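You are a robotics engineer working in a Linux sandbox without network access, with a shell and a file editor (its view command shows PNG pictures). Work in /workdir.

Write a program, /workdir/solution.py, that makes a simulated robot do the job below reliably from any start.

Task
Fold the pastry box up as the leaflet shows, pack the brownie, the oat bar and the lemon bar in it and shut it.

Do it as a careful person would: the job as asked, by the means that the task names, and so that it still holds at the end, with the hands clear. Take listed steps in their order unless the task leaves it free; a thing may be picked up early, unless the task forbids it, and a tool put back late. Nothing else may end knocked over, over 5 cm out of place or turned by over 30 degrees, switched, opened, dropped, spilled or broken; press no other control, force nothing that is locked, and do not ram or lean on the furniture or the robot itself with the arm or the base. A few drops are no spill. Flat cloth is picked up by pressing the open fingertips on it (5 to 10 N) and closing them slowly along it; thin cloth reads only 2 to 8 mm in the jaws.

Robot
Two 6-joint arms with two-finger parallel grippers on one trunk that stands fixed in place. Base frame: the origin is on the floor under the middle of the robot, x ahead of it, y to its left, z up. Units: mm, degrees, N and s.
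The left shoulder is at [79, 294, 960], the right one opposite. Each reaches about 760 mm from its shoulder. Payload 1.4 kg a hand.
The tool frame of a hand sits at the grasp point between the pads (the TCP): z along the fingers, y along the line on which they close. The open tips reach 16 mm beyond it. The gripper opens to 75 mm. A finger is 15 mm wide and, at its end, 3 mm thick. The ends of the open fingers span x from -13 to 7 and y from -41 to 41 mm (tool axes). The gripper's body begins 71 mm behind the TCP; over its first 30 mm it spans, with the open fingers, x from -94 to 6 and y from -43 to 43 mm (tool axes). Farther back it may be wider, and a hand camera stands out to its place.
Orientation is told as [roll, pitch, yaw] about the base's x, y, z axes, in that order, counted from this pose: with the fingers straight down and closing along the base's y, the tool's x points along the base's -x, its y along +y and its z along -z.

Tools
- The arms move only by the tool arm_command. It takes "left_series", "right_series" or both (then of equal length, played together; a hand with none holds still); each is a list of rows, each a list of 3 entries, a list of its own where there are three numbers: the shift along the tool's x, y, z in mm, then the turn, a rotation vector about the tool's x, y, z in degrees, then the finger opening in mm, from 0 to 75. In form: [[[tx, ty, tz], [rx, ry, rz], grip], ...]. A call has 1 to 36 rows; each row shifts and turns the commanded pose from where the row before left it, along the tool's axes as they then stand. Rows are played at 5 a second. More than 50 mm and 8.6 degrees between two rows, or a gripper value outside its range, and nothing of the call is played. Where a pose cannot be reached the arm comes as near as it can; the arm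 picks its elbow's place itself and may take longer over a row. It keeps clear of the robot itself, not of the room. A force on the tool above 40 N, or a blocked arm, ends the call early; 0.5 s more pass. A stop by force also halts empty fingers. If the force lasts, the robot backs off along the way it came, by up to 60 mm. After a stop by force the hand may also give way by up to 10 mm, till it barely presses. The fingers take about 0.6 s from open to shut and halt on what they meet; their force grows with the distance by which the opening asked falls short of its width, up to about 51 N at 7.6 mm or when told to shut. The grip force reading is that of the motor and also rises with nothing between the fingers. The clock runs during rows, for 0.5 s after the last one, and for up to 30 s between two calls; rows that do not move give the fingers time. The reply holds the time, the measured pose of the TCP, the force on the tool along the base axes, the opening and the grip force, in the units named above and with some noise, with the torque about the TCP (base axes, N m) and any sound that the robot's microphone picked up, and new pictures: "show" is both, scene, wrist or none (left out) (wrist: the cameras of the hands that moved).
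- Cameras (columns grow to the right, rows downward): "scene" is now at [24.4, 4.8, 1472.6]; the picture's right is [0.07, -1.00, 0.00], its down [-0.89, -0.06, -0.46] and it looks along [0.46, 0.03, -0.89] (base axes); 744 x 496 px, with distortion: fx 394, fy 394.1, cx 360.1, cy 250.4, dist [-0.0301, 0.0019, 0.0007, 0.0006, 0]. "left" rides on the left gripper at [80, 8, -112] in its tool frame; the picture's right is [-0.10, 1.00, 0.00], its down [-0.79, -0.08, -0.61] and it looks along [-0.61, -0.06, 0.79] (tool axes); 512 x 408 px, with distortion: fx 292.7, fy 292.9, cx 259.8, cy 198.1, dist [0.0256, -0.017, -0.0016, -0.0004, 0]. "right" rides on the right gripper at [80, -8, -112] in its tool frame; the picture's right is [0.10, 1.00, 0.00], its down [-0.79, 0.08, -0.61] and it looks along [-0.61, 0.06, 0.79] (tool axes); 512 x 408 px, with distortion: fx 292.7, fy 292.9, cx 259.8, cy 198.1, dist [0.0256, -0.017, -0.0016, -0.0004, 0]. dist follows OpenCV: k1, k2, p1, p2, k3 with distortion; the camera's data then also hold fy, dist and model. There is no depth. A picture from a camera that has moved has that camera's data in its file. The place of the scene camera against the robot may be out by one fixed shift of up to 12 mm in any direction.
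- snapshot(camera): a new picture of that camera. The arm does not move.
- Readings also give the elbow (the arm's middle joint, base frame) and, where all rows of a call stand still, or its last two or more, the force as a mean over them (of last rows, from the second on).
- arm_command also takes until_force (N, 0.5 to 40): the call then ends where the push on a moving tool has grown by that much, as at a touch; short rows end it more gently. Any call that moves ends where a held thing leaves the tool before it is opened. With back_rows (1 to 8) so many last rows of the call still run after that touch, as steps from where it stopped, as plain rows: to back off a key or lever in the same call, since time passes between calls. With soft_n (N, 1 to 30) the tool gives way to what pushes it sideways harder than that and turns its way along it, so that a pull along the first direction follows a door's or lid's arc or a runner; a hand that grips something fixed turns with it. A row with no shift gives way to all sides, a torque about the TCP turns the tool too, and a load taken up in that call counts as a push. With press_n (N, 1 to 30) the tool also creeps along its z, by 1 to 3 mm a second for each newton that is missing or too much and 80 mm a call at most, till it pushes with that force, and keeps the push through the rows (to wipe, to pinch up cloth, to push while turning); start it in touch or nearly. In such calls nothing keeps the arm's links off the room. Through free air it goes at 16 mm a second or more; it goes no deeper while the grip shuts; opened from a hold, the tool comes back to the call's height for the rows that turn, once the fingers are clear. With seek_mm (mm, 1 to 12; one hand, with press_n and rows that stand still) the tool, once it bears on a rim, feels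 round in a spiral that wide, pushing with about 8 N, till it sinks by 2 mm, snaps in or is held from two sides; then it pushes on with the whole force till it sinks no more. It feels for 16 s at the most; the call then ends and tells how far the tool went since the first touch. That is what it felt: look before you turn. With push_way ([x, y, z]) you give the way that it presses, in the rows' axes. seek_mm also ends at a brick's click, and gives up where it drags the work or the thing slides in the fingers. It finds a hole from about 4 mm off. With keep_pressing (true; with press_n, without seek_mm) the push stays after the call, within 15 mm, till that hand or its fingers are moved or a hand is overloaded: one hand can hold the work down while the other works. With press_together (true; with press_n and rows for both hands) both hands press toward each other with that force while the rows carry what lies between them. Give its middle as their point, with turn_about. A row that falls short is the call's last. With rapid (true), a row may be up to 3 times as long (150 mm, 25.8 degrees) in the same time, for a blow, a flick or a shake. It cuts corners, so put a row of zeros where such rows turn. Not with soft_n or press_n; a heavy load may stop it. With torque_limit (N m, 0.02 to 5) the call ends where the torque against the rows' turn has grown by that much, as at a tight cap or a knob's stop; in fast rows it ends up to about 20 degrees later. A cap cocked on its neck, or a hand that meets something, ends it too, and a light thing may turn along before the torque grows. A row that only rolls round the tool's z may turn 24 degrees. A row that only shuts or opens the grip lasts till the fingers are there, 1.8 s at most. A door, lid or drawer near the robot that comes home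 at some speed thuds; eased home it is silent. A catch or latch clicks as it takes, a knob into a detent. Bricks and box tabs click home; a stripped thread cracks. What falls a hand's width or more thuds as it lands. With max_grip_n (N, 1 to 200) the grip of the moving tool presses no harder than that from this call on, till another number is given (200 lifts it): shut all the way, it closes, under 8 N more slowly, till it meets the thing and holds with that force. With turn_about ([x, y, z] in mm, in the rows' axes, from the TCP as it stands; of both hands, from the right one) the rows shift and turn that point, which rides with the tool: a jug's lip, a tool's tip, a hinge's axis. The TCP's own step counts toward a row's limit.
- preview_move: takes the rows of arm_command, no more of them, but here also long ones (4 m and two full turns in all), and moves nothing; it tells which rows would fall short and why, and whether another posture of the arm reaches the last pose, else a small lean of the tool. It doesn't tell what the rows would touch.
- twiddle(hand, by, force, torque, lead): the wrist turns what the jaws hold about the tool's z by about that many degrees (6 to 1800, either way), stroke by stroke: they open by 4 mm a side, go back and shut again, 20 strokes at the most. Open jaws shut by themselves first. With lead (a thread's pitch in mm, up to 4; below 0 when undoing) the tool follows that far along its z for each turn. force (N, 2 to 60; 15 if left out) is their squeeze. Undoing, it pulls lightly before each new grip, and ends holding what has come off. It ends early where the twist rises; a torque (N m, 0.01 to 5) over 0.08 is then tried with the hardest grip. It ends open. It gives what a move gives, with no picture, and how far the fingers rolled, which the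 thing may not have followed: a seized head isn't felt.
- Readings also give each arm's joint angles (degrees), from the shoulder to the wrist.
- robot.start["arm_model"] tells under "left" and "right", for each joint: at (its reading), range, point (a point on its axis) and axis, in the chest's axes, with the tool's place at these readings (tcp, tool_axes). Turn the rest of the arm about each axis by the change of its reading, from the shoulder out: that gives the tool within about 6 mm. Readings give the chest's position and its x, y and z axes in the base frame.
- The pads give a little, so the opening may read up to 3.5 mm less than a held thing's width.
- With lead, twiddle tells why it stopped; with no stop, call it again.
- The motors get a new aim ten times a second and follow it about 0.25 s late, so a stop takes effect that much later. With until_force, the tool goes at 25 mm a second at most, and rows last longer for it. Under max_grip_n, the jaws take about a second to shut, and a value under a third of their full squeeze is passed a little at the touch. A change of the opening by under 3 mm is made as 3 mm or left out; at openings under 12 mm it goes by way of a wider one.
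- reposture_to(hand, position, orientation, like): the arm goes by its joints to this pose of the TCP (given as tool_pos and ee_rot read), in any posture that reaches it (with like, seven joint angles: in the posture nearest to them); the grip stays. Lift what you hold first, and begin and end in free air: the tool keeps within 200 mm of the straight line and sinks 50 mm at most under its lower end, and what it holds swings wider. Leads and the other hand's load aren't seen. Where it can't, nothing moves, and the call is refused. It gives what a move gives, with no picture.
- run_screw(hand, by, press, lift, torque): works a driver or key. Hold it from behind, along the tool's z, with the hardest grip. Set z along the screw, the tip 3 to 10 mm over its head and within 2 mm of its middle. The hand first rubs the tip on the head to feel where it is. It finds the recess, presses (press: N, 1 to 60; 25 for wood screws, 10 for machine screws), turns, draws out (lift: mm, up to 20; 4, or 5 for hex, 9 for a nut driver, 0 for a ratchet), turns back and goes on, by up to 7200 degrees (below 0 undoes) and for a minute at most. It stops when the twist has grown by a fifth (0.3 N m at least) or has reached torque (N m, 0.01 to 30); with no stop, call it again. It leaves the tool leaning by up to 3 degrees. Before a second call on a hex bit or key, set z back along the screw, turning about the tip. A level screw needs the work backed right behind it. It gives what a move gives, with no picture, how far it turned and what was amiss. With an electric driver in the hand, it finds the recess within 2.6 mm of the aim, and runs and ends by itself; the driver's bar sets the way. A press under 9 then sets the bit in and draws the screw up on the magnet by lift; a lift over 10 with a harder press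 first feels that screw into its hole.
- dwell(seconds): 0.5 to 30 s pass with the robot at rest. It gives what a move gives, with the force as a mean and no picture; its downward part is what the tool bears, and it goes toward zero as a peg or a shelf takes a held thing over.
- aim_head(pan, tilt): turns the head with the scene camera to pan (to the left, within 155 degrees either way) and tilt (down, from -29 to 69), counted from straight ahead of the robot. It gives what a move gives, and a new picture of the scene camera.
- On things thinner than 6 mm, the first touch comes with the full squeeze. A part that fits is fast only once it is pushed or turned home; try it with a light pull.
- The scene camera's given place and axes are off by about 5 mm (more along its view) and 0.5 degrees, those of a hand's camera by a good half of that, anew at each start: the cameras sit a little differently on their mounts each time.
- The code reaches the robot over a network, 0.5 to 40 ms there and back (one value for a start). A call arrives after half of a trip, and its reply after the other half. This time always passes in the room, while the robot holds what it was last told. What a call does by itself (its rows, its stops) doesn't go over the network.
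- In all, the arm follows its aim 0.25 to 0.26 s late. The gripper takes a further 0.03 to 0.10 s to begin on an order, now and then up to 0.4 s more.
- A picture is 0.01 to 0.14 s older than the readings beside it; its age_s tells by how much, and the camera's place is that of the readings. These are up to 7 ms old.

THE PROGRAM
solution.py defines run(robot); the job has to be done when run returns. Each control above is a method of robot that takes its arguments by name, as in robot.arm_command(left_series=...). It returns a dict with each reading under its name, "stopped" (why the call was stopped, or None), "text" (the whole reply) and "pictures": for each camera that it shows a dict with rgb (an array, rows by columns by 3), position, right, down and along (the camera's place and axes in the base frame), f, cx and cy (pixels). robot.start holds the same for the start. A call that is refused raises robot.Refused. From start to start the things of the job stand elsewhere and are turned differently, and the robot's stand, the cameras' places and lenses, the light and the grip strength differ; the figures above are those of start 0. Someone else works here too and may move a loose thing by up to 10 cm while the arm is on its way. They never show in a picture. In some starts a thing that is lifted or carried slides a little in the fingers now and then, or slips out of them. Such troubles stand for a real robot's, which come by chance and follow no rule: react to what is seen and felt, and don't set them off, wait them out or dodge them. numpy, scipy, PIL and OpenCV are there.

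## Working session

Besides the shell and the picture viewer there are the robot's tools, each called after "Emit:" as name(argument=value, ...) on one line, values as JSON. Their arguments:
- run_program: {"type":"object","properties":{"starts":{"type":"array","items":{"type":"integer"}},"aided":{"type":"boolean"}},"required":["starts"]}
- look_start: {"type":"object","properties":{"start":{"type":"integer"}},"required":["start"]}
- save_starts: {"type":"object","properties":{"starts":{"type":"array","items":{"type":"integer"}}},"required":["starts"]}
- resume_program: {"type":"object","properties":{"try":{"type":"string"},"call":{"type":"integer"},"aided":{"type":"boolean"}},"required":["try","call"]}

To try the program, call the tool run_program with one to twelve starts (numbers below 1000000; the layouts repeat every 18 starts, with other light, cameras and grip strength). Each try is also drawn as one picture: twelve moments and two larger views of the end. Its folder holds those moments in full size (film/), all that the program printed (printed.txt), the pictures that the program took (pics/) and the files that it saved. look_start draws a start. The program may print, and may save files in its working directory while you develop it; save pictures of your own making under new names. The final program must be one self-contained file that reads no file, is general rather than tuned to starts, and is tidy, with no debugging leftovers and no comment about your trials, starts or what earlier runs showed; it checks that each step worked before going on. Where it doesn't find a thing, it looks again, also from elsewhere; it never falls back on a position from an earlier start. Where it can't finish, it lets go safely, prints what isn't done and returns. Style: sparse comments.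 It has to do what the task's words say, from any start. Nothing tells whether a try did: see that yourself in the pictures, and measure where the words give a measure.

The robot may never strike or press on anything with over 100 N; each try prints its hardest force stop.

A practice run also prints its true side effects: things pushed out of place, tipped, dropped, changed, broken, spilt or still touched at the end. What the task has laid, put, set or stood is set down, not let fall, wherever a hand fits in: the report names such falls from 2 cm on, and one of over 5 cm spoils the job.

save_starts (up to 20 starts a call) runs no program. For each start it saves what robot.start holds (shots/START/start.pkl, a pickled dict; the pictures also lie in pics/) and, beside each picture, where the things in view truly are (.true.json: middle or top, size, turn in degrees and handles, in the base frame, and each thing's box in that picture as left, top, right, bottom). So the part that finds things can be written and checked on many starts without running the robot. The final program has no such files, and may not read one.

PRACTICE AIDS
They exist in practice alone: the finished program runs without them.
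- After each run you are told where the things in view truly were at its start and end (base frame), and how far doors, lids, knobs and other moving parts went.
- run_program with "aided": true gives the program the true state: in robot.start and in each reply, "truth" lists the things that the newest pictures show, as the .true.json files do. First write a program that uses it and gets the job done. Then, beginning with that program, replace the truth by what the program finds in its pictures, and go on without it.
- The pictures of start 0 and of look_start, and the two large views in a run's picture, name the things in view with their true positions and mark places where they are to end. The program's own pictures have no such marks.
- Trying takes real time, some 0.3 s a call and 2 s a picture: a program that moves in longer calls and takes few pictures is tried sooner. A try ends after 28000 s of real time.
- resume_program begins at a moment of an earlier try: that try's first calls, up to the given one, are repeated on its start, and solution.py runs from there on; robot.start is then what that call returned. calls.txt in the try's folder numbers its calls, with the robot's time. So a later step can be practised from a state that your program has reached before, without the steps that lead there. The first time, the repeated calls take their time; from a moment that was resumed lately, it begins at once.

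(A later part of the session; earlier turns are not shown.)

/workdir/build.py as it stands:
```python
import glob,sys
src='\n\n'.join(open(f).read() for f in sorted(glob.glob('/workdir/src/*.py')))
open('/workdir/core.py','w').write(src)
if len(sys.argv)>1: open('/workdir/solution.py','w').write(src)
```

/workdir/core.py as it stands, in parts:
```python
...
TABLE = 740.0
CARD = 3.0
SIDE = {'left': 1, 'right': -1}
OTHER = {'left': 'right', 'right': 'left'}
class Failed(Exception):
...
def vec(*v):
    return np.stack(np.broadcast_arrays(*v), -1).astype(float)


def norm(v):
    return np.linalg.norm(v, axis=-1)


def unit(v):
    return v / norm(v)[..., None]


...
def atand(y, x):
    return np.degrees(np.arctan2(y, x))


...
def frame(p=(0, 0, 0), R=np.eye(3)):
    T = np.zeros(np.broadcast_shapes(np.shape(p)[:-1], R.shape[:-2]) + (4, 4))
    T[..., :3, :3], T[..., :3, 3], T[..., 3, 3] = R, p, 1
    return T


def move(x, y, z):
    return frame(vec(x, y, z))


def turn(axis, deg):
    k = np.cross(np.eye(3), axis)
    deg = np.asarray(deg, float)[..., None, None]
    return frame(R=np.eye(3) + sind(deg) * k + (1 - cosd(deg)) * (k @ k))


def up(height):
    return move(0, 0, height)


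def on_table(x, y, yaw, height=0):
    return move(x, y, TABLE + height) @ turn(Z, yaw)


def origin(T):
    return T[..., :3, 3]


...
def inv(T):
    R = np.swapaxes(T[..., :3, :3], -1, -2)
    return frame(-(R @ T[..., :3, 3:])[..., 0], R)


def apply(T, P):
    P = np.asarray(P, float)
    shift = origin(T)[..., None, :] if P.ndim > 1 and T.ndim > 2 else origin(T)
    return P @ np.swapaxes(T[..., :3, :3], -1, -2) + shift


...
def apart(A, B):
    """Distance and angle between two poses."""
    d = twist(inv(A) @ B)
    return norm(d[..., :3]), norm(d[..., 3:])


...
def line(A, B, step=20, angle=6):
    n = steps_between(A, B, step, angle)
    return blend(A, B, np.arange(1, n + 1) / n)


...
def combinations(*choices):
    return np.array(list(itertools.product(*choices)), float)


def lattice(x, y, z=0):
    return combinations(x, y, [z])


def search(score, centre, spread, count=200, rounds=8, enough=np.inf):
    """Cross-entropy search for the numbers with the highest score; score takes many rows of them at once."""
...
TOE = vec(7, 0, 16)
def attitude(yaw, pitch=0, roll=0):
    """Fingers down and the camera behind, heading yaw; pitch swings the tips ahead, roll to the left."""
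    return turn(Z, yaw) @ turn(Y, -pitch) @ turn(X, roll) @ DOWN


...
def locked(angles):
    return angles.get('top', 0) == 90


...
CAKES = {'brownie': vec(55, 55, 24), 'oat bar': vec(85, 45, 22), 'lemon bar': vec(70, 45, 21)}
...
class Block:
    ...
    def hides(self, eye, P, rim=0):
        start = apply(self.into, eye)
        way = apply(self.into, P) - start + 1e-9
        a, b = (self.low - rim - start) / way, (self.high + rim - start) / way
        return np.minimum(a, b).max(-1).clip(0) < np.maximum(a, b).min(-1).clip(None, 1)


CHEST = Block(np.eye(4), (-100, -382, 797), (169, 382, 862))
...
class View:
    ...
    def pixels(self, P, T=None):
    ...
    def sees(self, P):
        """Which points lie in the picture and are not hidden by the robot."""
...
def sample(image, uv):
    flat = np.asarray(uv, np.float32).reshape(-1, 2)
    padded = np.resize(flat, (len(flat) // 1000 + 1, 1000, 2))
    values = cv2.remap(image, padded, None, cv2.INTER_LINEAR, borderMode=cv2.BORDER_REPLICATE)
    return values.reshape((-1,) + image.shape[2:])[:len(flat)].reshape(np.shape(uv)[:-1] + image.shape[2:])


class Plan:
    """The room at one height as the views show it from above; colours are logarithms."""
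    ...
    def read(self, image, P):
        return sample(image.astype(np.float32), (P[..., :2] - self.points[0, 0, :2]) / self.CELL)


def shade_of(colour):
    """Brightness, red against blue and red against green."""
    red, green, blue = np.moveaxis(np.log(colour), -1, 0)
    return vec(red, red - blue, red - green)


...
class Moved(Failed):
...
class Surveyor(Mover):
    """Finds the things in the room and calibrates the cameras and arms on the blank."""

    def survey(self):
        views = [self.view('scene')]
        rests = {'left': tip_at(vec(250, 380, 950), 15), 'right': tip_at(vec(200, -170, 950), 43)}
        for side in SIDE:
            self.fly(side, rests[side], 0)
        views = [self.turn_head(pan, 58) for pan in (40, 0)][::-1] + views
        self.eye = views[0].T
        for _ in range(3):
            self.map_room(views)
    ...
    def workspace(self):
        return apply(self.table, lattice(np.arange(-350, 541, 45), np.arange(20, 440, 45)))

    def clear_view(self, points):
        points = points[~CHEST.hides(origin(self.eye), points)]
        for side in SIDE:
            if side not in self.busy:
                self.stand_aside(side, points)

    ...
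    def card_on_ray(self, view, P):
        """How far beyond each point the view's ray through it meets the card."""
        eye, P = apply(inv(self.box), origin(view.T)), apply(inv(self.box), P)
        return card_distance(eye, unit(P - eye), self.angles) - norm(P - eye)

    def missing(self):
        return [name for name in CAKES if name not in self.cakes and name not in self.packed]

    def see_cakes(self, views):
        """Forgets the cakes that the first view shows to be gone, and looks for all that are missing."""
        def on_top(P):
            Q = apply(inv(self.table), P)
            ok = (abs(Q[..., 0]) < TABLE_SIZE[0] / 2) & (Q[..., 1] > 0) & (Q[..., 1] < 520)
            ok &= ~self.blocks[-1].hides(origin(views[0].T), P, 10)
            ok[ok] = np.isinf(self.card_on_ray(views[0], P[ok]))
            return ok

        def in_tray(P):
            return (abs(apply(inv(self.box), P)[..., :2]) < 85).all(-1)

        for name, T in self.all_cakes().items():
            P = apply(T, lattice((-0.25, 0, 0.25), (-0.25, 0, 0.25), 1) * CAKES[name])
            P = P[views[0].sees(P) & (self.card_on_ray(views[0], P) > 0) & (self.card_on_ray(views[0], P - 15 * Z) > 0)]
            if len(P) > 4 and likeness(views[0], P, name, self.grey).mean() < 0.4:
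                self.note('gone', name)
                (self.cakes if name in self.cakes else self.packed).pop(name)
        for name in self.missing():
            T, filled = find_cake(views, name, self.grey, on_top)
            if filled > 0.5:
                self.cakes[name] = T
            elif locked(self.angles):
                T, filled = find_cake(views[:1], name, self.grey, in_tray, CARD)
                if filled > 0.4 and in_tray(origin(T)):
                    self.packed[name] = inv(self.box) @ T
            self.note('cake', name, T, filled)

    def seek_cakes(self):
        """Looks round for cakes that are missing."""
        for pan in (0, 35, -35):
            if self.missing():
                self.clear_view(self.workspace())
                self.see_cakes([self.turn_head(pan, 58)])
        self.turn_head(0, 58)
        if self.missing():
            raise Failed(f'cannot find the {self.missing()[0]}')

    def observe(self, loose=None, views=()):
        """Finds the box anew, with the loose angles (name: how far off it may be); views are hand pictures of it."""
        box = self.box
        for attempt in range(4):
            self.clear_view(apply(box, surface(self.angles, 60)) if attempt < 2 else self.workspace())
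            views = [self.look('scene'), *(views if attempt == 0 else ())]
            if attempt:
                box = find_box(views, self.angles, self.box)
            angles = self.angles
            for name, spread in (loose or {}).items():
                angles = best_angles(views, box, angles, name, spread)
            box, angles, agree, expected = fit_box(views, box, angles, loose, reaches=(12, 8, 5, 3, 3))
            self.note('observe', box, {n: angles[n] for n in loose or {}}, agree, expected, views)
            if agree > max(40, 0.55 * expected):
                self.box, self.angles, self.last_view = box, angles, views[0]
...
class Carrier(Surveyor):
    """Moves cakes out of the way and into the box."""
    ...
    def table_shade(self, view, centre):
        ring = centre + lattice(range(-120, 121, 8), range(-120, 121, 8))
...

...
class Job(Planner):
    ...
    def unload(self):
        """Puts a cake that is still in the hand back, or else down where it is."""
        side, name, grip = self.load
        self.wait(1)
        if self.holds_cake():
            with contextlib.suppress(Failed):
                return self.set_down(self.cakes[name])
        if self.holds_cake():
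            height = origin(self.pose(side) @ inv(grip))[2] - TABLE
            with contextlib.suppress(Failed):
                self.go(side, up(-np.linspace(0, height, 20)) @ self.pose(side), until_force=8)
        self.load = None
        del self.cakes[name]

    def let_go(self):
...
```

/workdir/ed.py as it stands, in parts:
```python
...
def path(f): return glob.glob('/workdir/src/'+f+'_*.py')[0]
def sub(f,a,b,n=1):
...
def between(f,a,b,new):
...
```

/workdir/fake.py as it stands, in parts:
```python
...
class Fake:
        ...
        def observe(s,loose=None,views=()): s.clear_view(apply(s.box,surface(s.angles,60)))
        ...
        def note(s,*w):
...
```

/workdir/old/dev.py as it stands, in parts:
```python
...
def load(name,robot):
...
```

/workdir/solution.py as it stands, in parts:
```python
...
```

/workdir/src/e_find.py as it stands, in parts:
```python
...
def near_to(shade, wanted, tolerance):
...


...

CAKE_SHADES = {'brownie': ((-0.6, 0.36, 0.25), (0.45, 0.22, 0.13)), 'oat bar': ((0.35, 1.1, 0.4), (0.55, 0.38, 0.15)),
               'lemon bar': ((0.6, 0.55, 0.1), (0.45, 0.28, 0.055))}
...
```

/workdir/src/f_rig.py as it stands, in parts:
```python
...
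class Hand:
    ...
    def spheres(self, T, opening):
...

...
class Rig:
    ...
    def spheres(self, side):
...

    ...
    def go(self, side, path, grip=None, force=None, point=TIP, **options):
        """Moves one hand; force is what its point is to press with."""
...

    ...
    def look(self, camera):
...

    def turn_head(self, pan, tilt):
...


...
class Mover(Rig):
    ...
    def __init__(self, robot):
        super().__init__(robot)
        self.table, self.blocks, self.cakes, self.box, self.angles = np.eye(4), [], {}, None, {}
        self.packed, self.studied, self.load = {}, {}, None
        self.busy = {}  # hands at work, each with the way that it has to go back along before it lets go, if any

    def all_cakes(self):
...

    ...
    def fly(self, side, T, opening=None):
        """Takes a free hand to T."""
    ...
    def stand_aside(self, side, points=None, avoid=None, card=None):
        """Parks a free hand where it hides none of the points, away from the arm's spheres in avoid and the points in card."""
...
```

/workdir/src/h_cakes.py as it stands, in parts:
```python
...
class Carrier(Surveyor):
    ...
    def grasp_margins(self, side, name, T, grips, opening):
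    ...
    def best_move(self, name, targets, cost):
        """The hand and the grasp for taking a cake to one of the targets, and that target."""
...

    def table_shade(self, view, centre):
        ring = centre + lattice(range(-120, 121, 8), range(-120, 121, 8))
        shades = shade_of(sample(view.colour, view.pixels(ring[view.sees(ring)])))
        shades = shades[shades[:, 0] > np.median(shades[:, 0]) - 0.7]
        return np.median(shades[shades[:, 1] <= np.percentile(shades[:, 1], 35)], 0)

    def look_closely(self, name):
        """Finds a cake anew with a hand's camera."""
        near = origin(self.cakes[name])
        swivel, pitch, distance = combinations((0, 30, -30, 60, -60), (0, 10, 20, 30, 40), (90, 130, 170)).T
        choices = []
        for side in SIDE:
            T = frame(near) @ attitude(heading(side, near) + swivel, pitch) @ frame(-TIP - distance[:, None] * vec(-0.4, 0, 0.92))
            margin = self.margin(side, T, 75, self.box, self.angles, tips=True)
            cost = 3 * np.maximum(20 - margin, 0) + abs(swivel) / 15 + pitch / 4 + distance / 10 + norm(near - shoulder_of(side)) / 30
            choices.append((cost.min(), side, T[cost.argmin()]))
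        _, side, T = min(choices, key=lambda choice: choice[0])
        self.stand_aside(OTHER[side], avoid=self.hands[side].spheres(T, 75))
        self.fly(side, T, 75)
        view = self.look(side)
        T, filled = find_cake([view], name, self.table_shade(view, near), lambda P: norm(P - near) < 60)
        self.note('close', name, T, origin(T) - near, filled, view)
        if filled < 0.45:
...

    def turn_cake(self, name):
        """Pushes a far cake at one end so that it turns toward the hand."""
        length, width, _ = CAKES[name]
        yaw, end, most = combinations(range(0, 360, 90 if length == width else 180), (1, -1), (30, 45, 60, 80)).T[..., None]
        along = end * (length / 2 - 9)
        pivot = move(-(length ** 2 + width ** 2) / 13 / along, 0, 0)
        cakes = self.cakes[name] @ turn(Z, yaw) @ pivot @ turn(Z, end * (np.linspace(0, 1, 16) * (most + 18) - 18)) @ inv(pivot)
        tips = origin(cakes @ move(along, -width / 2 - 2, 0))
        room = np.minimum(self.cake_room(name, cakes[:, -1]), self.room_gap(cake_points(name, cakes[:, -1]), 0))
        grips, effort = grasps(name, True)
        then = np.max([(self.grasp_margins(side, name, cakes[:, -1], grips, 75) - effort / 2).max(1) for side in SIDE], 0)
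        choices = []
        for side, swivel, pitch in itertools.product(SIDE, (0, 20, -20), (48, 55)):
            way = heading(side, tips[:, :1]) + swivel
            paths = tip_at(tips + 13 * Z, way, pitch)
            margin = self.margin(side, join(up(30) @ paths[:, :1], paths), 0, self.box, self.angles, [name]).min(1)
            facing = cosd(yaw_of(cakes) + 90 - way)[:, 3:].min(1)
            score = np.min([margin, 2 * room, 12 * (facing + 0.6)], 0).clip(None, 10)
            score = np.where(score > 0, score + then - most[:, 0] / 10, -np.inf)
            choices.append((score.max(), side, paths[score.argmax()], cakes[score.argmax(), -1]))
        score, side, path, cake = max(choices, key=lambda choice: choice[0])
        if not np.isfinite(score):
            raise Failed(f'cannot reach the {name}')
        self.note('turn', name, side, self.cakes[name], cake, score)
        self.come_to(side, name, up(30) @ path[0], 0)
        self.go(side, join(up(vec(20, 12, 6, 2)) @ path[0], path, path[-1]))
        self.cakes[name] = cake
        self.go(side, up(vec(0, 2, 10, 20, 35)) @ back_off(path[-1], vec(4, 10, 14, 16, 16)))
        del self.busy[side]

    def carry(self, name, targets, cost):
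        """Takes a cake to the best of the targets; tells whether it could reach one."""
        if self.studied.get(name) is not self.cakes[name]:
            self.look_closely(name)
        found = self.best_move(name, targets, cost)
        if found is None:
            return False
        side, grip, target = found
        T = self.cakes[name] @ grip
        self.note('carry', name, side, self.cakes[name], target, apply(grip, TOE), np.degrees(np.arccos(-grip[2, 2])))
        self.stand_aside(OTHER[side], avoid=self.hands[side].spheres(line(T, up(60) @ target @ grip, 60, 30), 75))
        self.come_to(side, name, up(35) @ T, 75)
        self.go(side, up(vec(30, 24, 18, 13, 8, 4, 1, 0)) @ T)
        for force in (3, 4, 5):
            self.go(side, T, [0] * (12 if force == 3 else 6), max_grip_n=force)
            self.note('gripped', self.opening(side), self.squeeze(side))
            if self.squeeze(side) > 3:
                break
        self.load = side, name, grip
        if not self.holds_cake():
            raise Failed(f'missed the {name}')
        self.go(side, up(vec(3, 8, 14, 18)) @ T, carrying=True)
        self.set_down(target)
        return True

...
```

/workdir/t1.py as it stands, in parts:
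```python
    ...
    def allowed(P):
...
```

View /workdir/v/a.png

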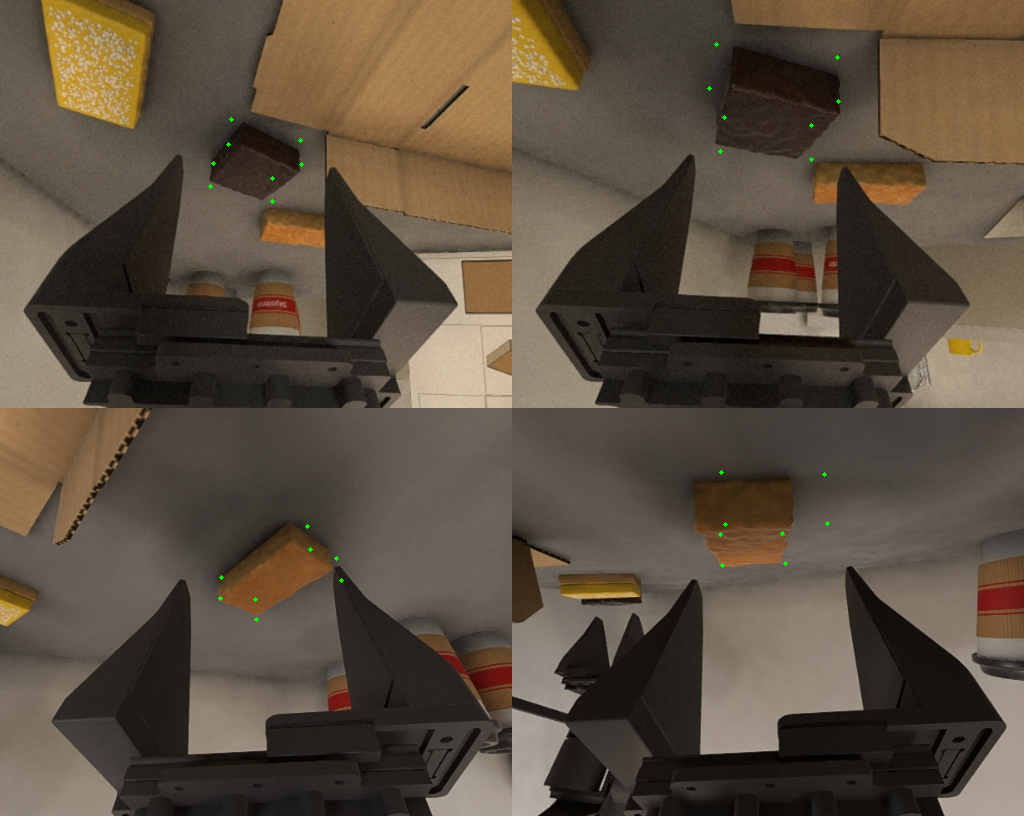

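View /workdir/v/b.png

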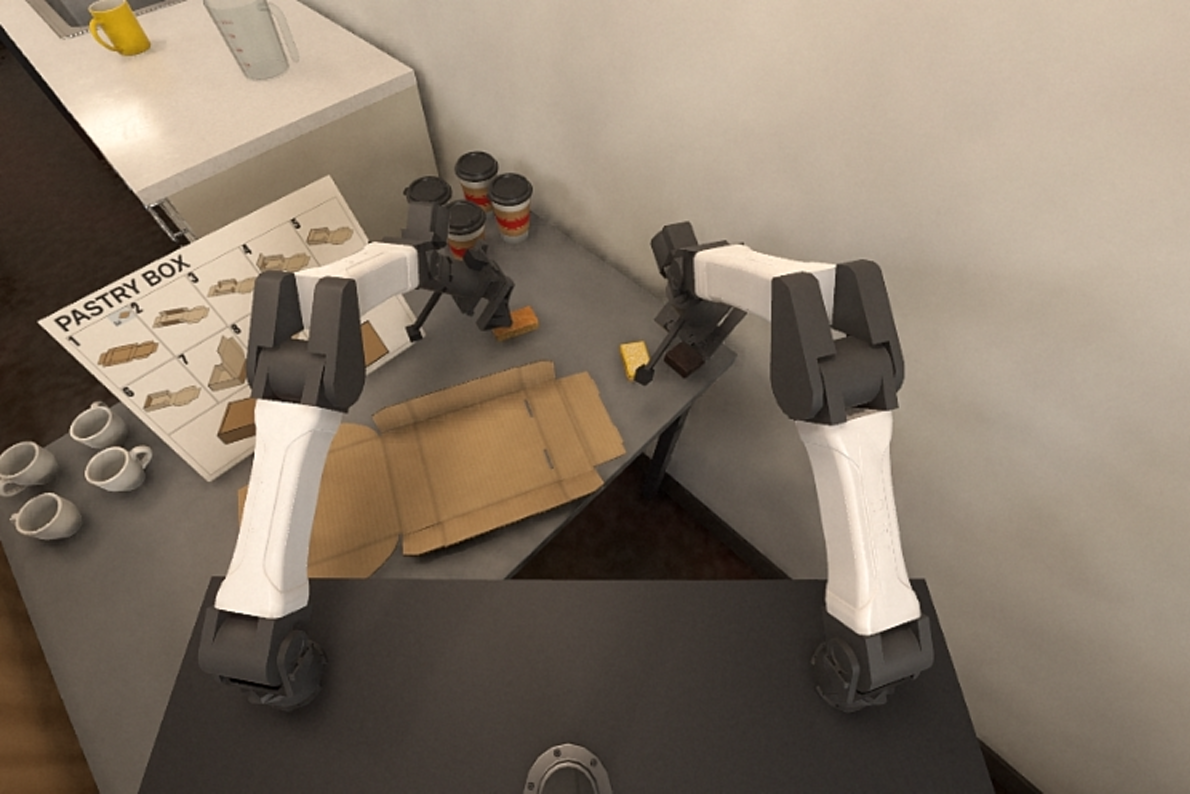

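```bash
cd /workdir; cat > e1.py <<'E'
from dev import *
import glob
np.set_printoptions(precision=2)
def show(f,pts):
    d=pickle.load(open(f'runs/085_start3/{f}.pkl','rb')); v=unpack_view(d['view']); g=Carrier.table_shade(None,v,origin(d['near'])); print(f,'grey',g)
    for n,(u,w) in pts.items():
        c=v.colour[w-2:w+3,u-2:u+3].reshape(-1,3); print('  ',n,np.median(shade_of(c),0)-g,shade_of(c).std(0),np.median(c,0).round())
show('close_0245',{'br top':(250,170),'br side':(270,148),'br side2':(228,145),'lem top':(95,60),'lem side':(146,50),'lem side2':(140,110),'oat':(290,235),'oat side':(290,215),'card':(400,60),'card2':(380,190),'shadow':(290,125),'table':(200,100),'finger':(150,230),'finger2':(360,230)})
show('still_0247',{'br top':(260,130),'br side':(270,70),'lem':(25,45),'lem side':(55,40),'lem base':(70,55),'shadow':(300,45),'card':(430,100),'oat side':(380,170)})
show('close_0256',{'oat top':(275,180),'oat side':(255,150),'oat side2':(310,135),'shadow':(240,135),'card shadow':(90,60),'card':(30,40),'lem':(12,200)})
show('still_0258',{'oat top':(235,140),'oat side':(230,95),'shadow':(170,90),'lem':(85,182),'lem base':(85,172)})
E
python3 e1.py
```

```text
close_0245 grey [4.57 0.24 0.1 ]
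   br top [-0.52  0.26  0.2 ] [0.06 0.02 0.01] [58. 43. 35.]
   br side [-1.11  0.64  0.36] [0.08 0.05 0.04] [32. 20. 13.]
   br side2 [-1.19  0.23  0.18] [0.07 0.04 0.04] [29. 22. 19.]
   lem top [0.66 0.52 0.1 ] [0.03 0.19 0.02] [187. 154.  88.]
   lem side [0.21 1.02 0.21] [0.12 0.2  0.02] [119.  87.  33.]
   lem side2 [-0.1   0.72  0.2 ] [0.18 0.28 0.05] [88. 67. 34.]
   oat [0.62 1.03 0.37] [0.03 0.05 0.02] [180. 113.  51.]
   oat side [-0.05  0.82  0.25] [0.06 0.04 0.02] [92. 66. 31.]
   card [0.54 0.48 0.15] [0.01 0.01 0.01] [166. 130.  81.]
   card2 [0.42 0.42 0.16] [0.01 0.02 0.01] [147. 114.  76.]
   shadow [-0.33  0.05  0.03] [0.04 0.05 0.02] [70. 61. 51.]
   table [-0.17 -0.02 -0.02] [0.02 0.01 0.01] [82. 76. 66.]
   finger [-0.9   0.19  0.07] [0.03 0.02 0.03] [39. 33. 26.]
   finger2 [-0.78  0.04  0.02] [0.05 0.02 0.01] [45. 40. 33.]
still_0247 grey [4.49 0.24 0.09]
   br top [-0.53  0.21  0.14] [0.05 0.04 0.02] [52. 42. 33.]
   br side [-1.12  0.6   0.35] [0.05 0.07 0.05] [29. 19. 13.]
   lem [0.68 1.33 0.16] [0.01 0.15 0.01] [176. 137.  36.]
   lem side [-0.12  0.84  0.25] [0.05 0.08 0.01] [79. 56. 27.]
   lem base [-0.26  0.82  0.24] [0.03 0.04 0.02] [69. 49. 24.]
   shadow [-0.19 -0.    0.01] [0.03 0.01 0.01] [74. 67. 58.]
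   card [0.42 0.44 0.16] [0.01 0.01 0.  ] [135. 104.  68.]
   oat side [-0.01  0.83  0.25] [0.03 0.03 0.01] [88. 63. 30.]
close_0256 grey [4.64 0.16 0.09]
   oat top [0.21 1.03 0.38] [0.01 0.01 0.01] [128.  80.  39.]
   oat side [-0.38  0.81  0.23] [0.04 0.03 0.01] [71. 52. 27.]
   oat side2 [-0.32  0.82  0.25] [0.07 0.02 0.01] [75. 54. 28.]
   shadow [-0.6   0.08  0.03] [0.02 0.01 0.01] [57. 50. 44.]
   card shadow [0.29 0.42 0.16] [0.01 0.01 0.01] [138. 109.  78.]
   card [0.33 0.51 0.19] [0.01 0.01 0.  ] [144. 109.  74.]
   lem [0.61 0.75 0.12] [0.01 0.25 0.02] [190. 154.  77.]
still_0258 grey [4.64 0.17 0.09]
   oat top [0.19 0.73 0.31] [0.02 0.04 0.01] [126.  86.  53.]
   oat side [-0.44  0.99  0.29] [0.01 0.02 0.01] [67. 46. 21.]
   shadow [-0.57  0.05  0.02] [0.04 0.01 0.01] [59. 53. 48.]
   lem [0.18 1.64 0.21] [0.07 0.15 0.01] [125.  92.  20.]
   lem base [-0.07  0.79  0.24] [0.07 0.02 0.01] [96. 69. 37.]
```

```bash
cd /workdir; cat ed.py; cat > e1.py <<'E'
from ed import *
s=open('src/e_find.py').read()
i=s.index("CAKE_SHADES = ")
s=s[:i]+'''# Against the table's grey: brightness, logarithm of the saturation and hue, then their tolerances.
CAKE_TONES = {'brownie': ((-0.8, -0.82, 33), (0.9, 0.78, 10)), 'oat bar': ((0.1, 0.05, 19), (0.95, 0.38, 6.5)),
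              'lemon bar': ((0.5, -0.2, 9.5), (0.75, 0.9, 5))}
CRUST_TONE = (-0.15, -0.15, 16.5), (0.6, 0.3, 5)


def likeness(shade, name, crust=False):
    """How like a cake's colour the shades are, which count from the table's."""
    light, a, b = np.moveaxis(shade, -1, 0)
    tone = vec(light, np.log(np.hypot(a, b) + 1e-3), atand(b, a))
    like = near_to(tone, *CAKE_TONES[name])
    return np.maximum(like, near_to(tone, *CRUST_TONE)) if crust and name == 'lemon bar' else like


def shade_at(view, P):
    return shade_of(sample(view.colour, view.pixels(P)))


def spot_cake(views, name, grey, allowed, floor=0):
    """The place on the floor that is most like a cake among the allowed ones, and the view that shows it best."""
    plan = Plan(views, floor + 0.7 * CAKES[name][2])
    like = likeness(plan.shade - grey, name) * plan.seen * allowed(plan.points)
    blob = cv2.blur(like, (9, 9)) - 0.7 * cv2.blur(like, (31, 31))
    centre = plan.points[np.unravel_index(blob.argmax(), blob.shape)]
    view = max(views, key=lambda v: v.sees(centre + lattice((-35, 0, 35), (-35, 0, 35))).sum())
    return view, on_table(*centre[:2], 0, floor)


def fit_cake(view, name, grey, guess, spread, behind):
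    """Lays a cake's silhouette over its colour near the guess; behind tells which points the card hides.

    Gives the pose of its foot, and the shares of the silhouette that show the colour and that are in view.
    """
    size, eye = CAKES[name], origin(view.T)
    centre = apply(guess, Z * size[2] / 2)
    across = attitude(atand(*(centre - eye)[1::-1]), np.degrees(np.arccos(unit(eye - centre)[2])))
    P = apply(frame(centre) @ across, lattice(np.arange(-70, 71, 2), np.arange(-70, 71, 2)))
    P = P[norm(P - centre) < 71]
    ahead = P + (P - eye) * np.minimum((centre[2] - P[:, 2:]) / np.minimum(P[:, 2:] - eye[2], -1), 0)
    seen = view.sees(ahead) & ~behind(ahead)
    like = likeness(shade_at(view, P) - grey, name, True)

    def pose(x):
        return guess @ move(x[..., 0], x[..., 1], 0) @ turn(Z, x[..., 2])

    def inside(x):
        block = inv(pose(x) @ up(size[2] / 2 + x[:, 3]))
        start = apply(block, eye)[:, None]
        way = apply(block, P) - start + 1e-9
        a, b = (0.5 - size / 2 - start) / way, (size / 2 - 0.5 - start) / way
        return np.clip((np.maximum(a, b).min(-1) - np.minimum(a, b).max(-1)) * norm(way) / 4 + 0.5, 0, 1)

    spread = vec(*spread, 2.5)
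    x, _ = search(lambda x: inside(x) @ ((like - 0.35) * seen) - ((x / spread) ** 2) @ (1, 1, 1, 5), np.zeros(4), spread, 60, 14)
    silhouette = inside(x[None])[0]
    silhouette /= silhouette.sum() + 1e-9
    return pose(x), silhouette @ (like * seen), silhouette @ seen
'''
open('src/e_find.py','w').write(s)
E
python3 e1.py; python3 build.py; cat > cv.py <<'E'
from dev import *
import glob,json
ims=[]
EDG=[(a,b) for a in range(8) for b in range(a) if bin(a^b).count('1')==1]
def draw(v,T,n,r,k,like=False,g=None):
    im=v.rgb[...,::-1].copy()
    if like: im=(likeness(shade_of(v.colour)-g,n,True)[...,None]*np.ones(3)*255).astype(np.uint8)
    u=v.pixels(origin(T)+10*Z).astype(int); im=np.pad(im,((300,300),(300,300),(0,0)))[u[1]+300-r:u[1]+300+r,u[0]+300-r:u[0]+300+r]
    im=cv2.resize(im,(k,k),interpolation=cv2.INTER_CUBIC)
    c=((v.pixels(apply(T,combinations((-.5,.5),(-.5,.5),(0,1))*CAKES[n]))-u+r+.5)*k/2/r).astype(int)
    for a,b in EDG: cv2.line(im,tuple(c[a]),tuple(c[b]),(0,255,0),1)
    return im
if __name__=='__main__':
  for f in sorted(glob.glob(sys.argv[1]+'/close_*.pkl')+glob.glob(sys.argv[1]+'/still_*.pkl'),key=lambda f:(os.path.dirname(f),f[-8:])):
    d=pickle.load(open(f,'rb')); v=unpack_view(d['view']); n=d['name']; g=Carrier.table_shade(None,v,origin(d['near']))
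    t=time.time(); T,a,b=fit_cake(v,n,g,d['near'],(8,8,25),lambda P:np.zeros(len(P),bool))
    print(f[5:],n,fmt(d['near']),'->',fmt(T),'%.2f %.2f'%(a,b),'old',fmt(d.get('found')),d.get('truth') and (d['truth']['centre'][:2],d['truth']['yaw']),'%.1fs'%(time.time()-t))
    ims+=[np.vstack([draw(v,T,n,90,190),draw(v,T,n,90,190,True,g)])]
  ims+=[0*ims[0]]*(-len(ims)%8)
  cv2.imwrite('v/a.png',np.vstack([np.hstack(ims[i:i+8]) for i in range(0,len(ims),8)]))
E
python3 cv.py 'runs/08[45]*'
```

```text
import glob
def path(f): return glob.glob('/workdir/src/'+f+'_*.py')[0]
def sub(f,a,b,n=1):
    f=path(f); s=open(f).read(); assert a in s,(f,a[:70]); open(f,'w').write(s.replace(a,b,n))
def between(f,a,b,new):
    f=path(f); s=open(f).read(); i=s.index(a); j=s.index(b,i) if b else len(s); open(f,'w').write(s[:i]+new+s[j:])
084_start15/close_0567.pkl oat bar (502.1 -352.1 0 y60.4) -> (502.5 -352.8 0 y71.5) 0.86 1.00 old (502.0 -357.1 0 y70.1) ([507.0, -350.0], 73.0) 0.6s
084_start15/still_0569.pkl oat bar (502.0 -357.1 0 y70.1) -> (501.7 -349.8 0 y71.8) 0.83 1.00 old None None 0.5s
084_start15/close_0579.pkl brownie (597.5 -350.2 0 y-33.7) -> (601.0 -351.1 0 y-37.8) 0.79 1.00 old (597.4 -352.7 0 y-26.6) ([605.0, -350.0], 143.0) 0.5s
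084_start15/still_0581.pkl brownie (597.4 -352.7 0 y-26.6) -> (599.7 -353.5 0 y-36.0) 0.85 1.00 old None None 0.5s
084_start15/close_0592.pkl lemon bar (573.8 -509.0 0 y-18.5) -> (568.6 -504.8 0 y-16.7) 0.85 1.00 old (568.5 -504.3 0 y-16.7) ([574.0, -503.0], -17.0) 0.5s
084_start15/still_0594.pkl lemon bar (568.5 -504.3 0 y-16.7) -> (568.6 -504.7 0 y-16.5) 0.80 1.00 old None None 0.5s
085_start0/close_0132.pkl lemon bar (618.3 94.6 0 y54.5) -> (614.6 94.6 0 y61.2) 0.73 1.00 old (613.9 95.3 0 y63.3) ([603.0, 98.0], 63.0) 0.5s
085_start0/still_0135.pkl lemon bar (613.9 95.3 0 y63.3) -> (612.0 99.2 0 y62.4) 0.68 1.00 old None None 0.5s
085_start0/close_0147.pkl lemon bar (631.7 83.8 0 y53.8) -> (618.6 84.3 0 y51.8) 0.76 1.00 old (616.8 85.2 0 y53.9) ([607.0, 90.0], 53.0) 0.5s
085_start0/still_0150.pkl lemon bar (616.8 85.2 0 y53.9) -> (616.6 88.5 0 y52.6) 0.69 1.00 old None None 0.5s
085_start0/close_0294.pkl oat bar (505.4 -116.6 0 y79.4) -> (509.0 -116.7 0 y77.5) 0.87 1.00 old (509.3 -119.8 0 y77.9) ([499.0, -116.0], -102.0) 0.5s
085_start0/still_0296.pkl oat bar (509.3 -119.8 0 y77.9) -> (506.8 -115.0 0 y77.5) 0.71 1.00 old None None 0.5s
085_start3/close_0245.pkl brownie (570.9 -3.8 0 y0.0) -> (576.7 1.0 0 y4.6) 0.71 1.00 old (573.0 -2.0 0 y15.0) ([585.0, 1.0], 2.0) 0.5s
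085_start3/still_0247.pkl brownie (573.0 -2.0 0 y15.0) -> (578.1 0.5 0 y5.3) 0.63 1.00 old None None 0.5s
085_start3/close_0256.pkl oat bar (640.1 105.4 0 y104.3) -> (645.1 103.7 0 y114.6) 0.85 0.99 old (648.1 108.1 0 y105.5) ([650.0, 108.0], 114.0) 0.5s
085_start3/still_0258.pkl oat bar (648.1 108.1 0 y105.5) -> (643.5 99.0 0 y114.9) 0.71 1.00 old None None 0.5s
```

View /workdir/v/a.png

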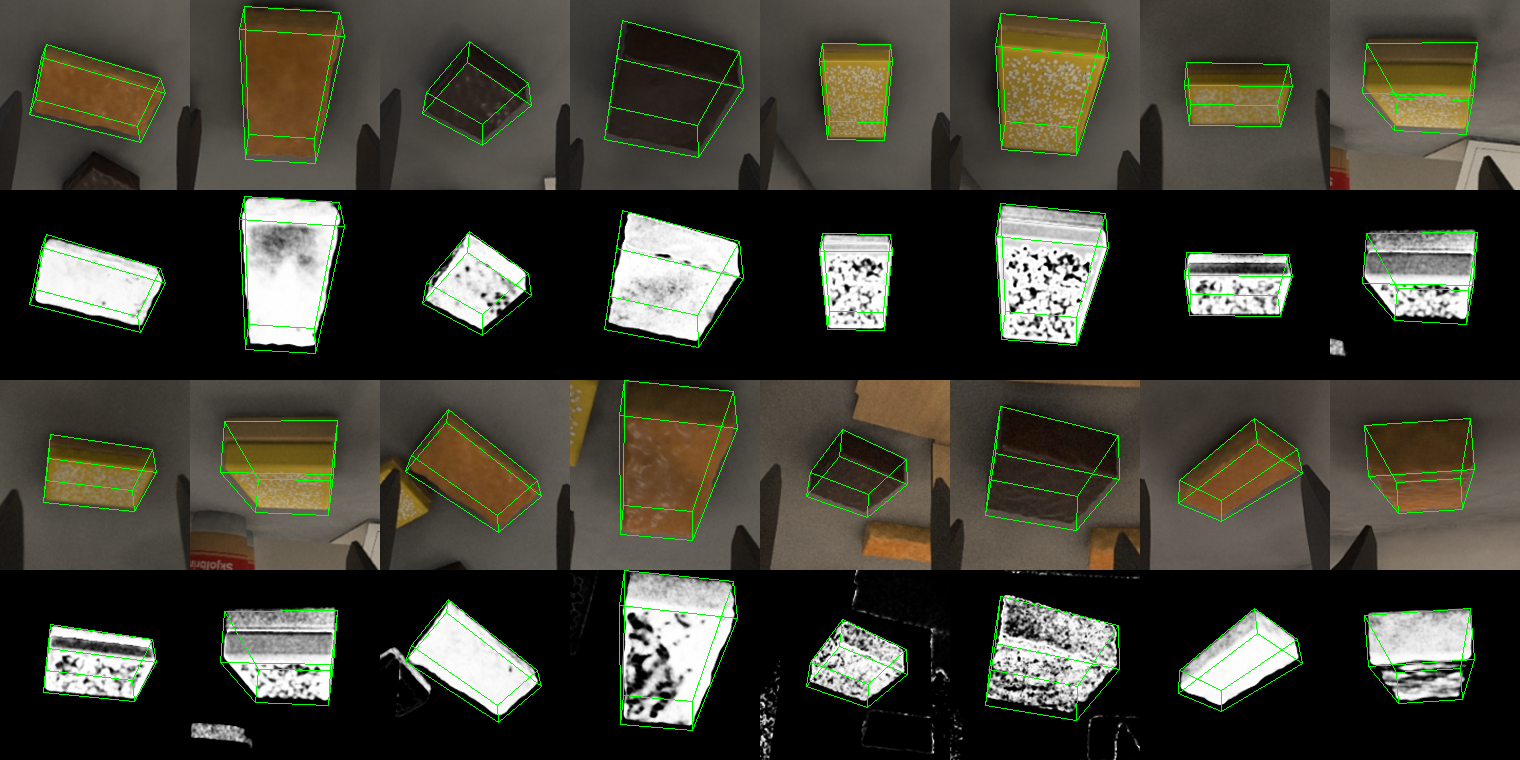

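```bash
cd /workdir; cat fake.py t2.py dry.sh; for i in 3 4 9; do echo == $i; cut -c1-150 dry/$i.txt | tail -22; done
```

```text
# kinematic stand-in for the robot: checks planning and reach on all layouts
import sys,pickle,time,core
from core import *
import dev
from dev import fmt
class Fake:
    class Refused(Exception): pass
    def __init__(s):
        s.start=pickle.load(open('/workdir/shots/0/start.pkl','rb')); s.r=dict(s.start); s.T={k:read_pose(s.start,k) for k in SIDE}; s.n=0; s.rows=0; s.held={}; s.put('left',tip_at(vec(250,380,950),15)); s.put('right',tip_at(vec(200,-170,950),43)); s.start=dict(s.r)
    def put(s,k,T):
        s.T[k]=T; s.r[k+'_tool_pos']=origin(T); s.r[k+'_ee_rot']=Rotation.from_matrix((T@DOWN)[:3,:3]).as_euler('xyz',degrees=True); s.r['stopped']=None
    def arm_command(s,**a):
        s.n+=1
        for k in SIDE:
            for t,r,g in a.get(k+'_series',[]):
                s.put(k,s.T[k]@nudge(np.r_[t,r])); s.r[k+'_opening']=max(g,s.held.get(k,2.5)); s.r[k+'_gripper_force']=10; s.rows+=1
                sl=slack(joints_for(k,s.T[k]))
                if sl<0: print('   !! limit',k,round(sl,1),joints_for(k,s.T[k]))
        s.r['heard']='click, click'; return dict(s.r)
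    def dwell(s,seconds): s.n+=1; return dict(s.r)
def make(layout,cls,verbose=True):
    L=pickle.load(open('/workdir/layouts.pkl','rb'))[layout]
    class F(cls):
        def observe(s,loose=None,views=()): s.clear_view(apply(s.box,surface(s.angles,60)))
        def make_sure(s,side): pass
        calibrated_at=None
        def look(s,c): return None
        def look_closely(s,name): pass
        def come_to(s,side,name,T,o): s.stand_aside(OTHER[side],avoid=s.hands[side].spheres(T,o)); s.fly(side,T,o); s.busy[side]=None; s.robot.held={side:CAKES[name][1]} if o else {}
        def set_down(s,*a): cls.set_down(s,*a); s.robot.held={}
        def approach(s,side,T,opening,*a,**k): s.robot.held[side]=9 if a==(45,) and opening==30 else 2.5; cls.approach(s,side,T,opening,*a,**k)
        def note(s,*w):
            if verbose and w[0] not in ('pinched','squeezed','clamped','turned','pressed','lifted','wall','gripped','lowered','closing','seated','rubbed'): print(' ',*map(fmt,w),flush=True)
    J=F(Fake()); J.box,J.table,J.leaflet,J.cakes=L['box'],L['table'],L['leaflet'],dict(L['cakes']); J.blocks=furniture(J.table)+[leaflet_block(J.leaflet)]; J.eye=frame((24,5,1472))
    for h in J.hands.values(): h.lens=np.eye(4)
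    return J
_seat=Seat.do
def seat(s,job,*a):
    try: _seat(s,job,*a)
    except Failed as e:
        if 'missed the top' not in str(e): raise
    job.angles=s.after; return {}
Seat.do=seat
from fake import *
for lay in map(int,sys.argv[1:]):
    J=make(lay,Job); t=time.time(); print('layout',lay,fmt(J.box))
    try:
        for _ in range(45):
            if not J.advance(): print('DONE'); break
    except Failed as e: print('FAILED',e)
    print('time',round(time.time()-t),'calls',J.robot.n,'rows',J.robot.rows)
#!/bin/bash
export OMP_NUM_THREADS=1 OPENBLAS_NUM_THREADS=1
printf "%s\n" ${@:-$(seq 0 17)} | xargs -P2 -I{} sh -c 'python3 t2.py {} > dry/{}.txt 2>&1'
for i in ${@:-$(seq 0 17)}; do echo $i $(grep -c slide dry/$i.txt)s $(grep -c drag dry/$i.txt)d $(grep -c carry dry/$i.txt)c $(grep -c 'turn ' dry/$i.txt)t $(grep -c limit dry/$i.txt)L $(tail -3 dry/$i.txt | cut -c1-70); done
== 3
  Ear near front ear right [  1.   0. 152.   0.] 25.0
  Ear far back ear left [ -1.   0. 152.   0.] 25.0
  Ear near back ear left [  1. -12.  70.   0.] 25.0
  Ear near back ear left [ -1.   0. 152.   0.] 18.1
  Lift front wall right [0. 1. 0.] 25.0
  Lock inner wall right [45.  1. 22.] 23.8
  Seat front wall right [ 0. 90.  0.] 25.0
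  Raise back wall left [  0.  -1. -12.] 16.6
  Wing near wing left [ 24.  12. 150.] 16.6
  Wing far wing left [ 24. -12. 140.] 25.0
  Seat front wall right [ 0. 90.  0.] 25.0
  place 1 3 15.3 11 (313.7 -131.5 0 y-24.9)
  drag right 34 34 (313.7 -131.5 0 y-24.9)
  Flap flap left [-30.   -1.  -24.    0.3] 15.3
  place 3 3 25.0 45 (376.5 -97.7 0 y-4.0)
  drag right 23 23 (376.5 -97.7 0 y-4.0)
  Seat front wall right [ 0. 90.  0.] 25.0
  Raise back wall left [-40.  -1. -24.] 25.0
  Seat front wall right [ 0. 90.  0.] 25.0
  carry brownie left (29.6 489.3 0 y158.6) (325.9 -127.0 3 y-4.0) [-6.8  0.   4.5] 12.0
FAILED cannot reach the oat bar
time 74 calls 383 rows 3758
== 4
  Pinch far side right [ 0.  1. 58.] 25.0
  Fold far side right [0. 1. 0.] 23.9
  Fold near side left [ 60.   1. -36.] 14.1
  Pinch inner right [20.  1. 58.] 15.6
  Ear far front ear right [  1.   0. 152.   0.] 23.3
  Ear near front ear right [  1.   0. 152.   0.] 25.0
  Ear far back ear left [ -1.   0. 110.   0.] 22.7
  Ear far back ear right [ -1.   0. 152.   0.] 22.0
  Ear near back ear left [ 1.  0. 90.  0.] 25.0
  Ear near back ear left [ -1.   0. 152.   0.] 6.6
  Lift front wall right [20.  1.  0.] 25.0
  Lock inner wall right [72.  1. 22.] 23.9
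  Seat front wall right [ 0. 90.  0.] 25.0
  place 3 6 25.0 29 (385.2 -154.5 0 y11.6)
  drag right 9 9 (385.2 -154.5 0 y11.6)
  Raise back wall left [-40.  -1.   0.] 25.0
  Wing near wing left [ 24.   0. 150.] 25.0
  Seat front wall right [ 0. 90.  0.] 25.0
  Wing far wing left [ 12.   0. 150.] 25.0
  place 0 4 25.0 1076 (385.2 -154.5 0 y11.6)
FAILED found no place to fold the flap
time 54 calls 315 rows 3084
== 9
  carry brownie right (555.0 -131.0 0 y-48.0) (617.6 -84.0 0 y36.8) [3.3 0.  4.5] 41.0
  slide 17 (349.5 -31.1 0 y31.1) 15.0
  Fold near side left [  0.   1. -24.] 12.3
  Pinch inner right [10.  1. 58.] 19.1
  Ear far front ear right [  1.   0. 152.   0.] 13.3
  Ear near front ear right [  1.   0. 152.   0.] 18.4
  Ear far back ear left [ -1.   0. 110.   0.] 19.1
  place 3 11 9.6 3 (386.4 -40.6 0 y48.1)
  carry brownie right (617.6 -84.0 0 y36.8) (315.1 -280.6 0 y-53.2) [3.3 0.  4.5] 41.0
  slide 24 (386.4 -40.6 0 y48.1) 15.0
  Ear far back ear left [  1.   0. 152.  14.] 17.4
  Ear near back ear left [  1.   0. 110.   0.] 17.6
  place 4 10 16.6 6 (315.2 -41.6 0 y19.1)
  carry brownie left (315.1 -280.6 0 y-53.2) (114.0 468.4 0 y6.8) [3.3 0.  4.5] 41.0
  slide 30 (315.2 -41.6 0 y19.1) 15.0
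  Ear near back ear left [ -1.   0. 152.   0.] 18.9
  Lift front wall right [0. 1. 0.] 19.9
  Lock inner wall right [45.  1. 22.] 19.9
  Seat front wall right [ 0. 90.  0.] 25.0
  place 0 6 25.0 569 (333.7 -56.0 0 y38.4)
FAILED found no place to fold the back wall
time 130 calls 304 rows 2926
```

```bash
cd /workdir; cat > e1.py <<'E'
from ed import *
sub('e',"""        block = inv(pose(x) @ up(size[2] / 2 + x[:, 3]))""","""        block = inv(pose(x) @ up(half[2] + x[:, 3]))""")
sub('e',"(0.5 - size / 2 - start) / way, (size / 2 - 0.5 - start) / way","(-half - start) / way, (half - start) / way")
sub('e',"""    size, eye = CAKES[name], origin(view.T)
    centre = apply(guess, Z * size[2] / 2)
""","""    half, eye = (CAKES[name] - (1, 1, 2)) / 2, origin(view.T)
    centre = apply(guess, Z * half[2])
""")
between('e',"    silhouette = inside(x[None])[0]",None,"""    silhouettes = inside(np.array([x, 0 * x]))
    silhouettes /= silhouettes.sum(1, keepdims=True) + 1e-9
    return pose(x), silhouettes[0] @ (like * seen), (silhouettes @ seen).max()
""")
between('g',"        for name, T in self.all_cakes().items():\n            P = apply","    def observe(",'''        for name, T in self.all_cakes().items():
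            now, shown, seen = self.trace(views[0], name, self.grey, T, (5, 5, 10))
            if seen > 0.6 and (shown < 0.4 * seen or apart(now, T)[0] > 14):
                self.note('gone', name, now, shown, seen)
                self.lose(name)
        for name in self.missing():
            for allowed, floor in [(on_top, 0), (in_tray, CARD)][:1 + locked(self.angles)]:
                view, guess = spot_cake(views, name, self.grey, allowed, floor)
                T, shown, seen = self.trace(view, name, self.grey, guess, (8, 8, 50))
                self.note('cake', name, T, shown, seen)
                if shown > max(0.3, 0.5 * seen) and allowed(origin(T)[None] + 0.7 * Z * CAKES[name])[0]:
                    if floor:
                        self.packed[name] = inv(self.box) @ T
                    else:
                        self.cakes[name] = T
                    break

    def trace(self, view, name, grey, guess, spread):
        return fit_cake(view, name, grey, guess, spread, lambda P: self.card_on_ray(view, P) < 0)

    def lose(self, name):
        self.lost_at = origin(self.all_cakes()[name])
        (self.cakes if name in self.cakes else self.packed).pop(name)

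    def seek_cakes(self):
        """Looks round for cakes that are missing, first where one was lost, then where the arms have hidden the table."""
        points = self.workspace()
        points = points[~CHEST.hides(origin(self.eye), points, 10)]
        unseen = np.ones(len(points), bool)
        for attempt, pan in enumerate((0, 0, 35, -35, 0)):
            if self.missing():
                near = unseen & (norm(points - self.lost_at) < 160)
                wanted = near if attempt < 2 and near.any() else unseen
                self.clear_view(points[wanted] if wanted.any() else points)
                view = self.turn_head(pan, 58)
                self.see_cakes([view])
                unseen &= ~view.sees(points)
        self.turn_head(0, 58)
        if self.missing():
            raise Failed(f'cannot find the {self.missing()[0]}')

''')
sub('g','''calibrates the cameras and arms on the blank."""
''','''calibrates the cameras and arms on the blank."""
    lost_at = vec(550, 0, TABLE)
''')
sub('g',"""        points = points[~CHEST.hides(origin(self.eye), points)]
        for side in SIDE:
            if side not in self.busy:""","""        points = points[~CHEST.hides(origin(self.eye), points)]
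        for side in SIDE:
            if side not in self.busy and len(points):""")
between('h',"    def table_shade(","    def turn_cake(",'''    def table_shade(self, view, centre):
        ring = centre + lattice(range(-120, 121, 8), range(-120, 121, 8))
        shades = shade_at(view, ring[view.sees(ring)])
        shades = shades[shades[:, 0] > np.median(shades[:, 0]) - 0.7]
        return np.median(shades[shades[:, 1] <= np.percentile(shades[:, 1], 35)], 0)

    def come_to(self, side, name, T, opening):
        """Takes a hand to T and finds the cake anew with its camera; gives the change of the cake's pose."""
        self.stand_aside(OTHER[side], avoid=self.hands[side].spheres(T, opening))
        self.fly(side, T, opening)
        view, before = self.look(side), self.cakes[name]
        cake, shown, seen = self.trace(view, name, self.table_shade(view, origin(before)), before, (8, 8, 30))
        self.note('close', name, cake, origin(cake) - origin(before), shown, seen, view)
        if seen < 0.25:
            return np.eye(4)
        if shown < 0.4 * seen:
            self.lose(name)
            raise Moved(f'the {name} has been moved')
        self.cakes[name] = cake
        return cake @ inv(before)

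''')
sub('h',"""        self.come_to(side, name, up(30) @ path[0], 0)
""","""        change = self.come_to(side, name, up(30) @ path[0], 0)
        if max(apart(change @ cakes[0, 0], cakes[0, 0])) > 12:
            return
        path, cake, self.busy[side] = change @ path, change @ cake, None
""")
between('h',"        if self.studied.get(name)","        self.go(side, up(vec(30, 24, 18",'''        for _ in range(4):
            found = self.best_move(name, targets, cost)
            if found is None:
                return False
            side, grip, target = found
            planned = self.cakes[name] @ grip
            self.note('carry', name, side, self.cakes[name], target, apply(grip, TOE), np.degrees(np.arccos(-grip[2, 2])))
            self.stand_aside(OTHER[side], avoid=self.hands[side].spheres(line(planned, up(60) @ target @ grip, 60, 30), 75))
            T = self.come_to(side, name, up(35) @ planned, 75) @ planned
            if max(apart(T, planned)) < 12 and self.grasp_margins(side, name, self.cakes[name][None], grip[None], 75).min() > -3:
                break
        else:
            raise Failed(f'cannot get hold of the {name}')
        self.busy[side] = None
''')
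sub('f',"self.packed, self.studied, self.load = {}, {}, None","self.packed, self.load = {}, None")
sub('l',"""        self.load = None
        del self.cakes[name]
""","""        self.load, self.cakes[name] = None, self.pose(side) @ inv(grip)
        self.lose(name)
""")
E
python3 e1.py; python3 build.py; sed -i "s/def look_closely(s,name): pass/pass/; s/s.busy\[side\]=None; s.robot.held={side:CAKES\[name\]\[1\]} if o else {}/s.robot.held={side:CAKES[name][1]} if o else {}; return np.eye(4)/" fake.py; grep -n "def turn_cake" -A36 src/h_cakes.py | tail -14; grep -n "def stand_aside" -A3 src/f_rig.py
```

```text
142-        self.note('turn', name, side, self.cakes[name], cake, score)
143-        change = self.come_to(side, name, up(30) @ path[0], 0)
144-        if max(apart(change @ cakes[0, 0], cakes[0, 0])) > 12:
145-            return
146-        path, cake, self.busy[side] = change @ path, change @ cake, None
147-        self.go(side, join(up(vec(20, 12, 6, 2)) @ path[0], path, path[-1]))
148-        self.cakes[name] = cake
149-        self.go(side, up(vec(0, 2, 10, 20, 35)) @ back_off(path[-1], vec(4, 10, 14, 16, 16)))
150-        del self.busy[side]
151-
152-    def carry(self, name, targets, cost):
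153-        """Takes a cake to the best of the targets; tells whether it could reach one."""
154-        for _ in range(4):
155-            found = self.best_move(name, targets, cost)
343:    def stand_aside(self, side, points=None, avoid=None, card=None):
344-        """Parks a free hand where it hides none of the points, away from the arm's spheres in avoid and the points in card."""
345-        hand = self.hands[side]
346-        bearing, radius, height, pitch = combinations(np.arange(-80, 71, 10), (150, 210, 280), (190, 250, 330), (0, 25)).T
```

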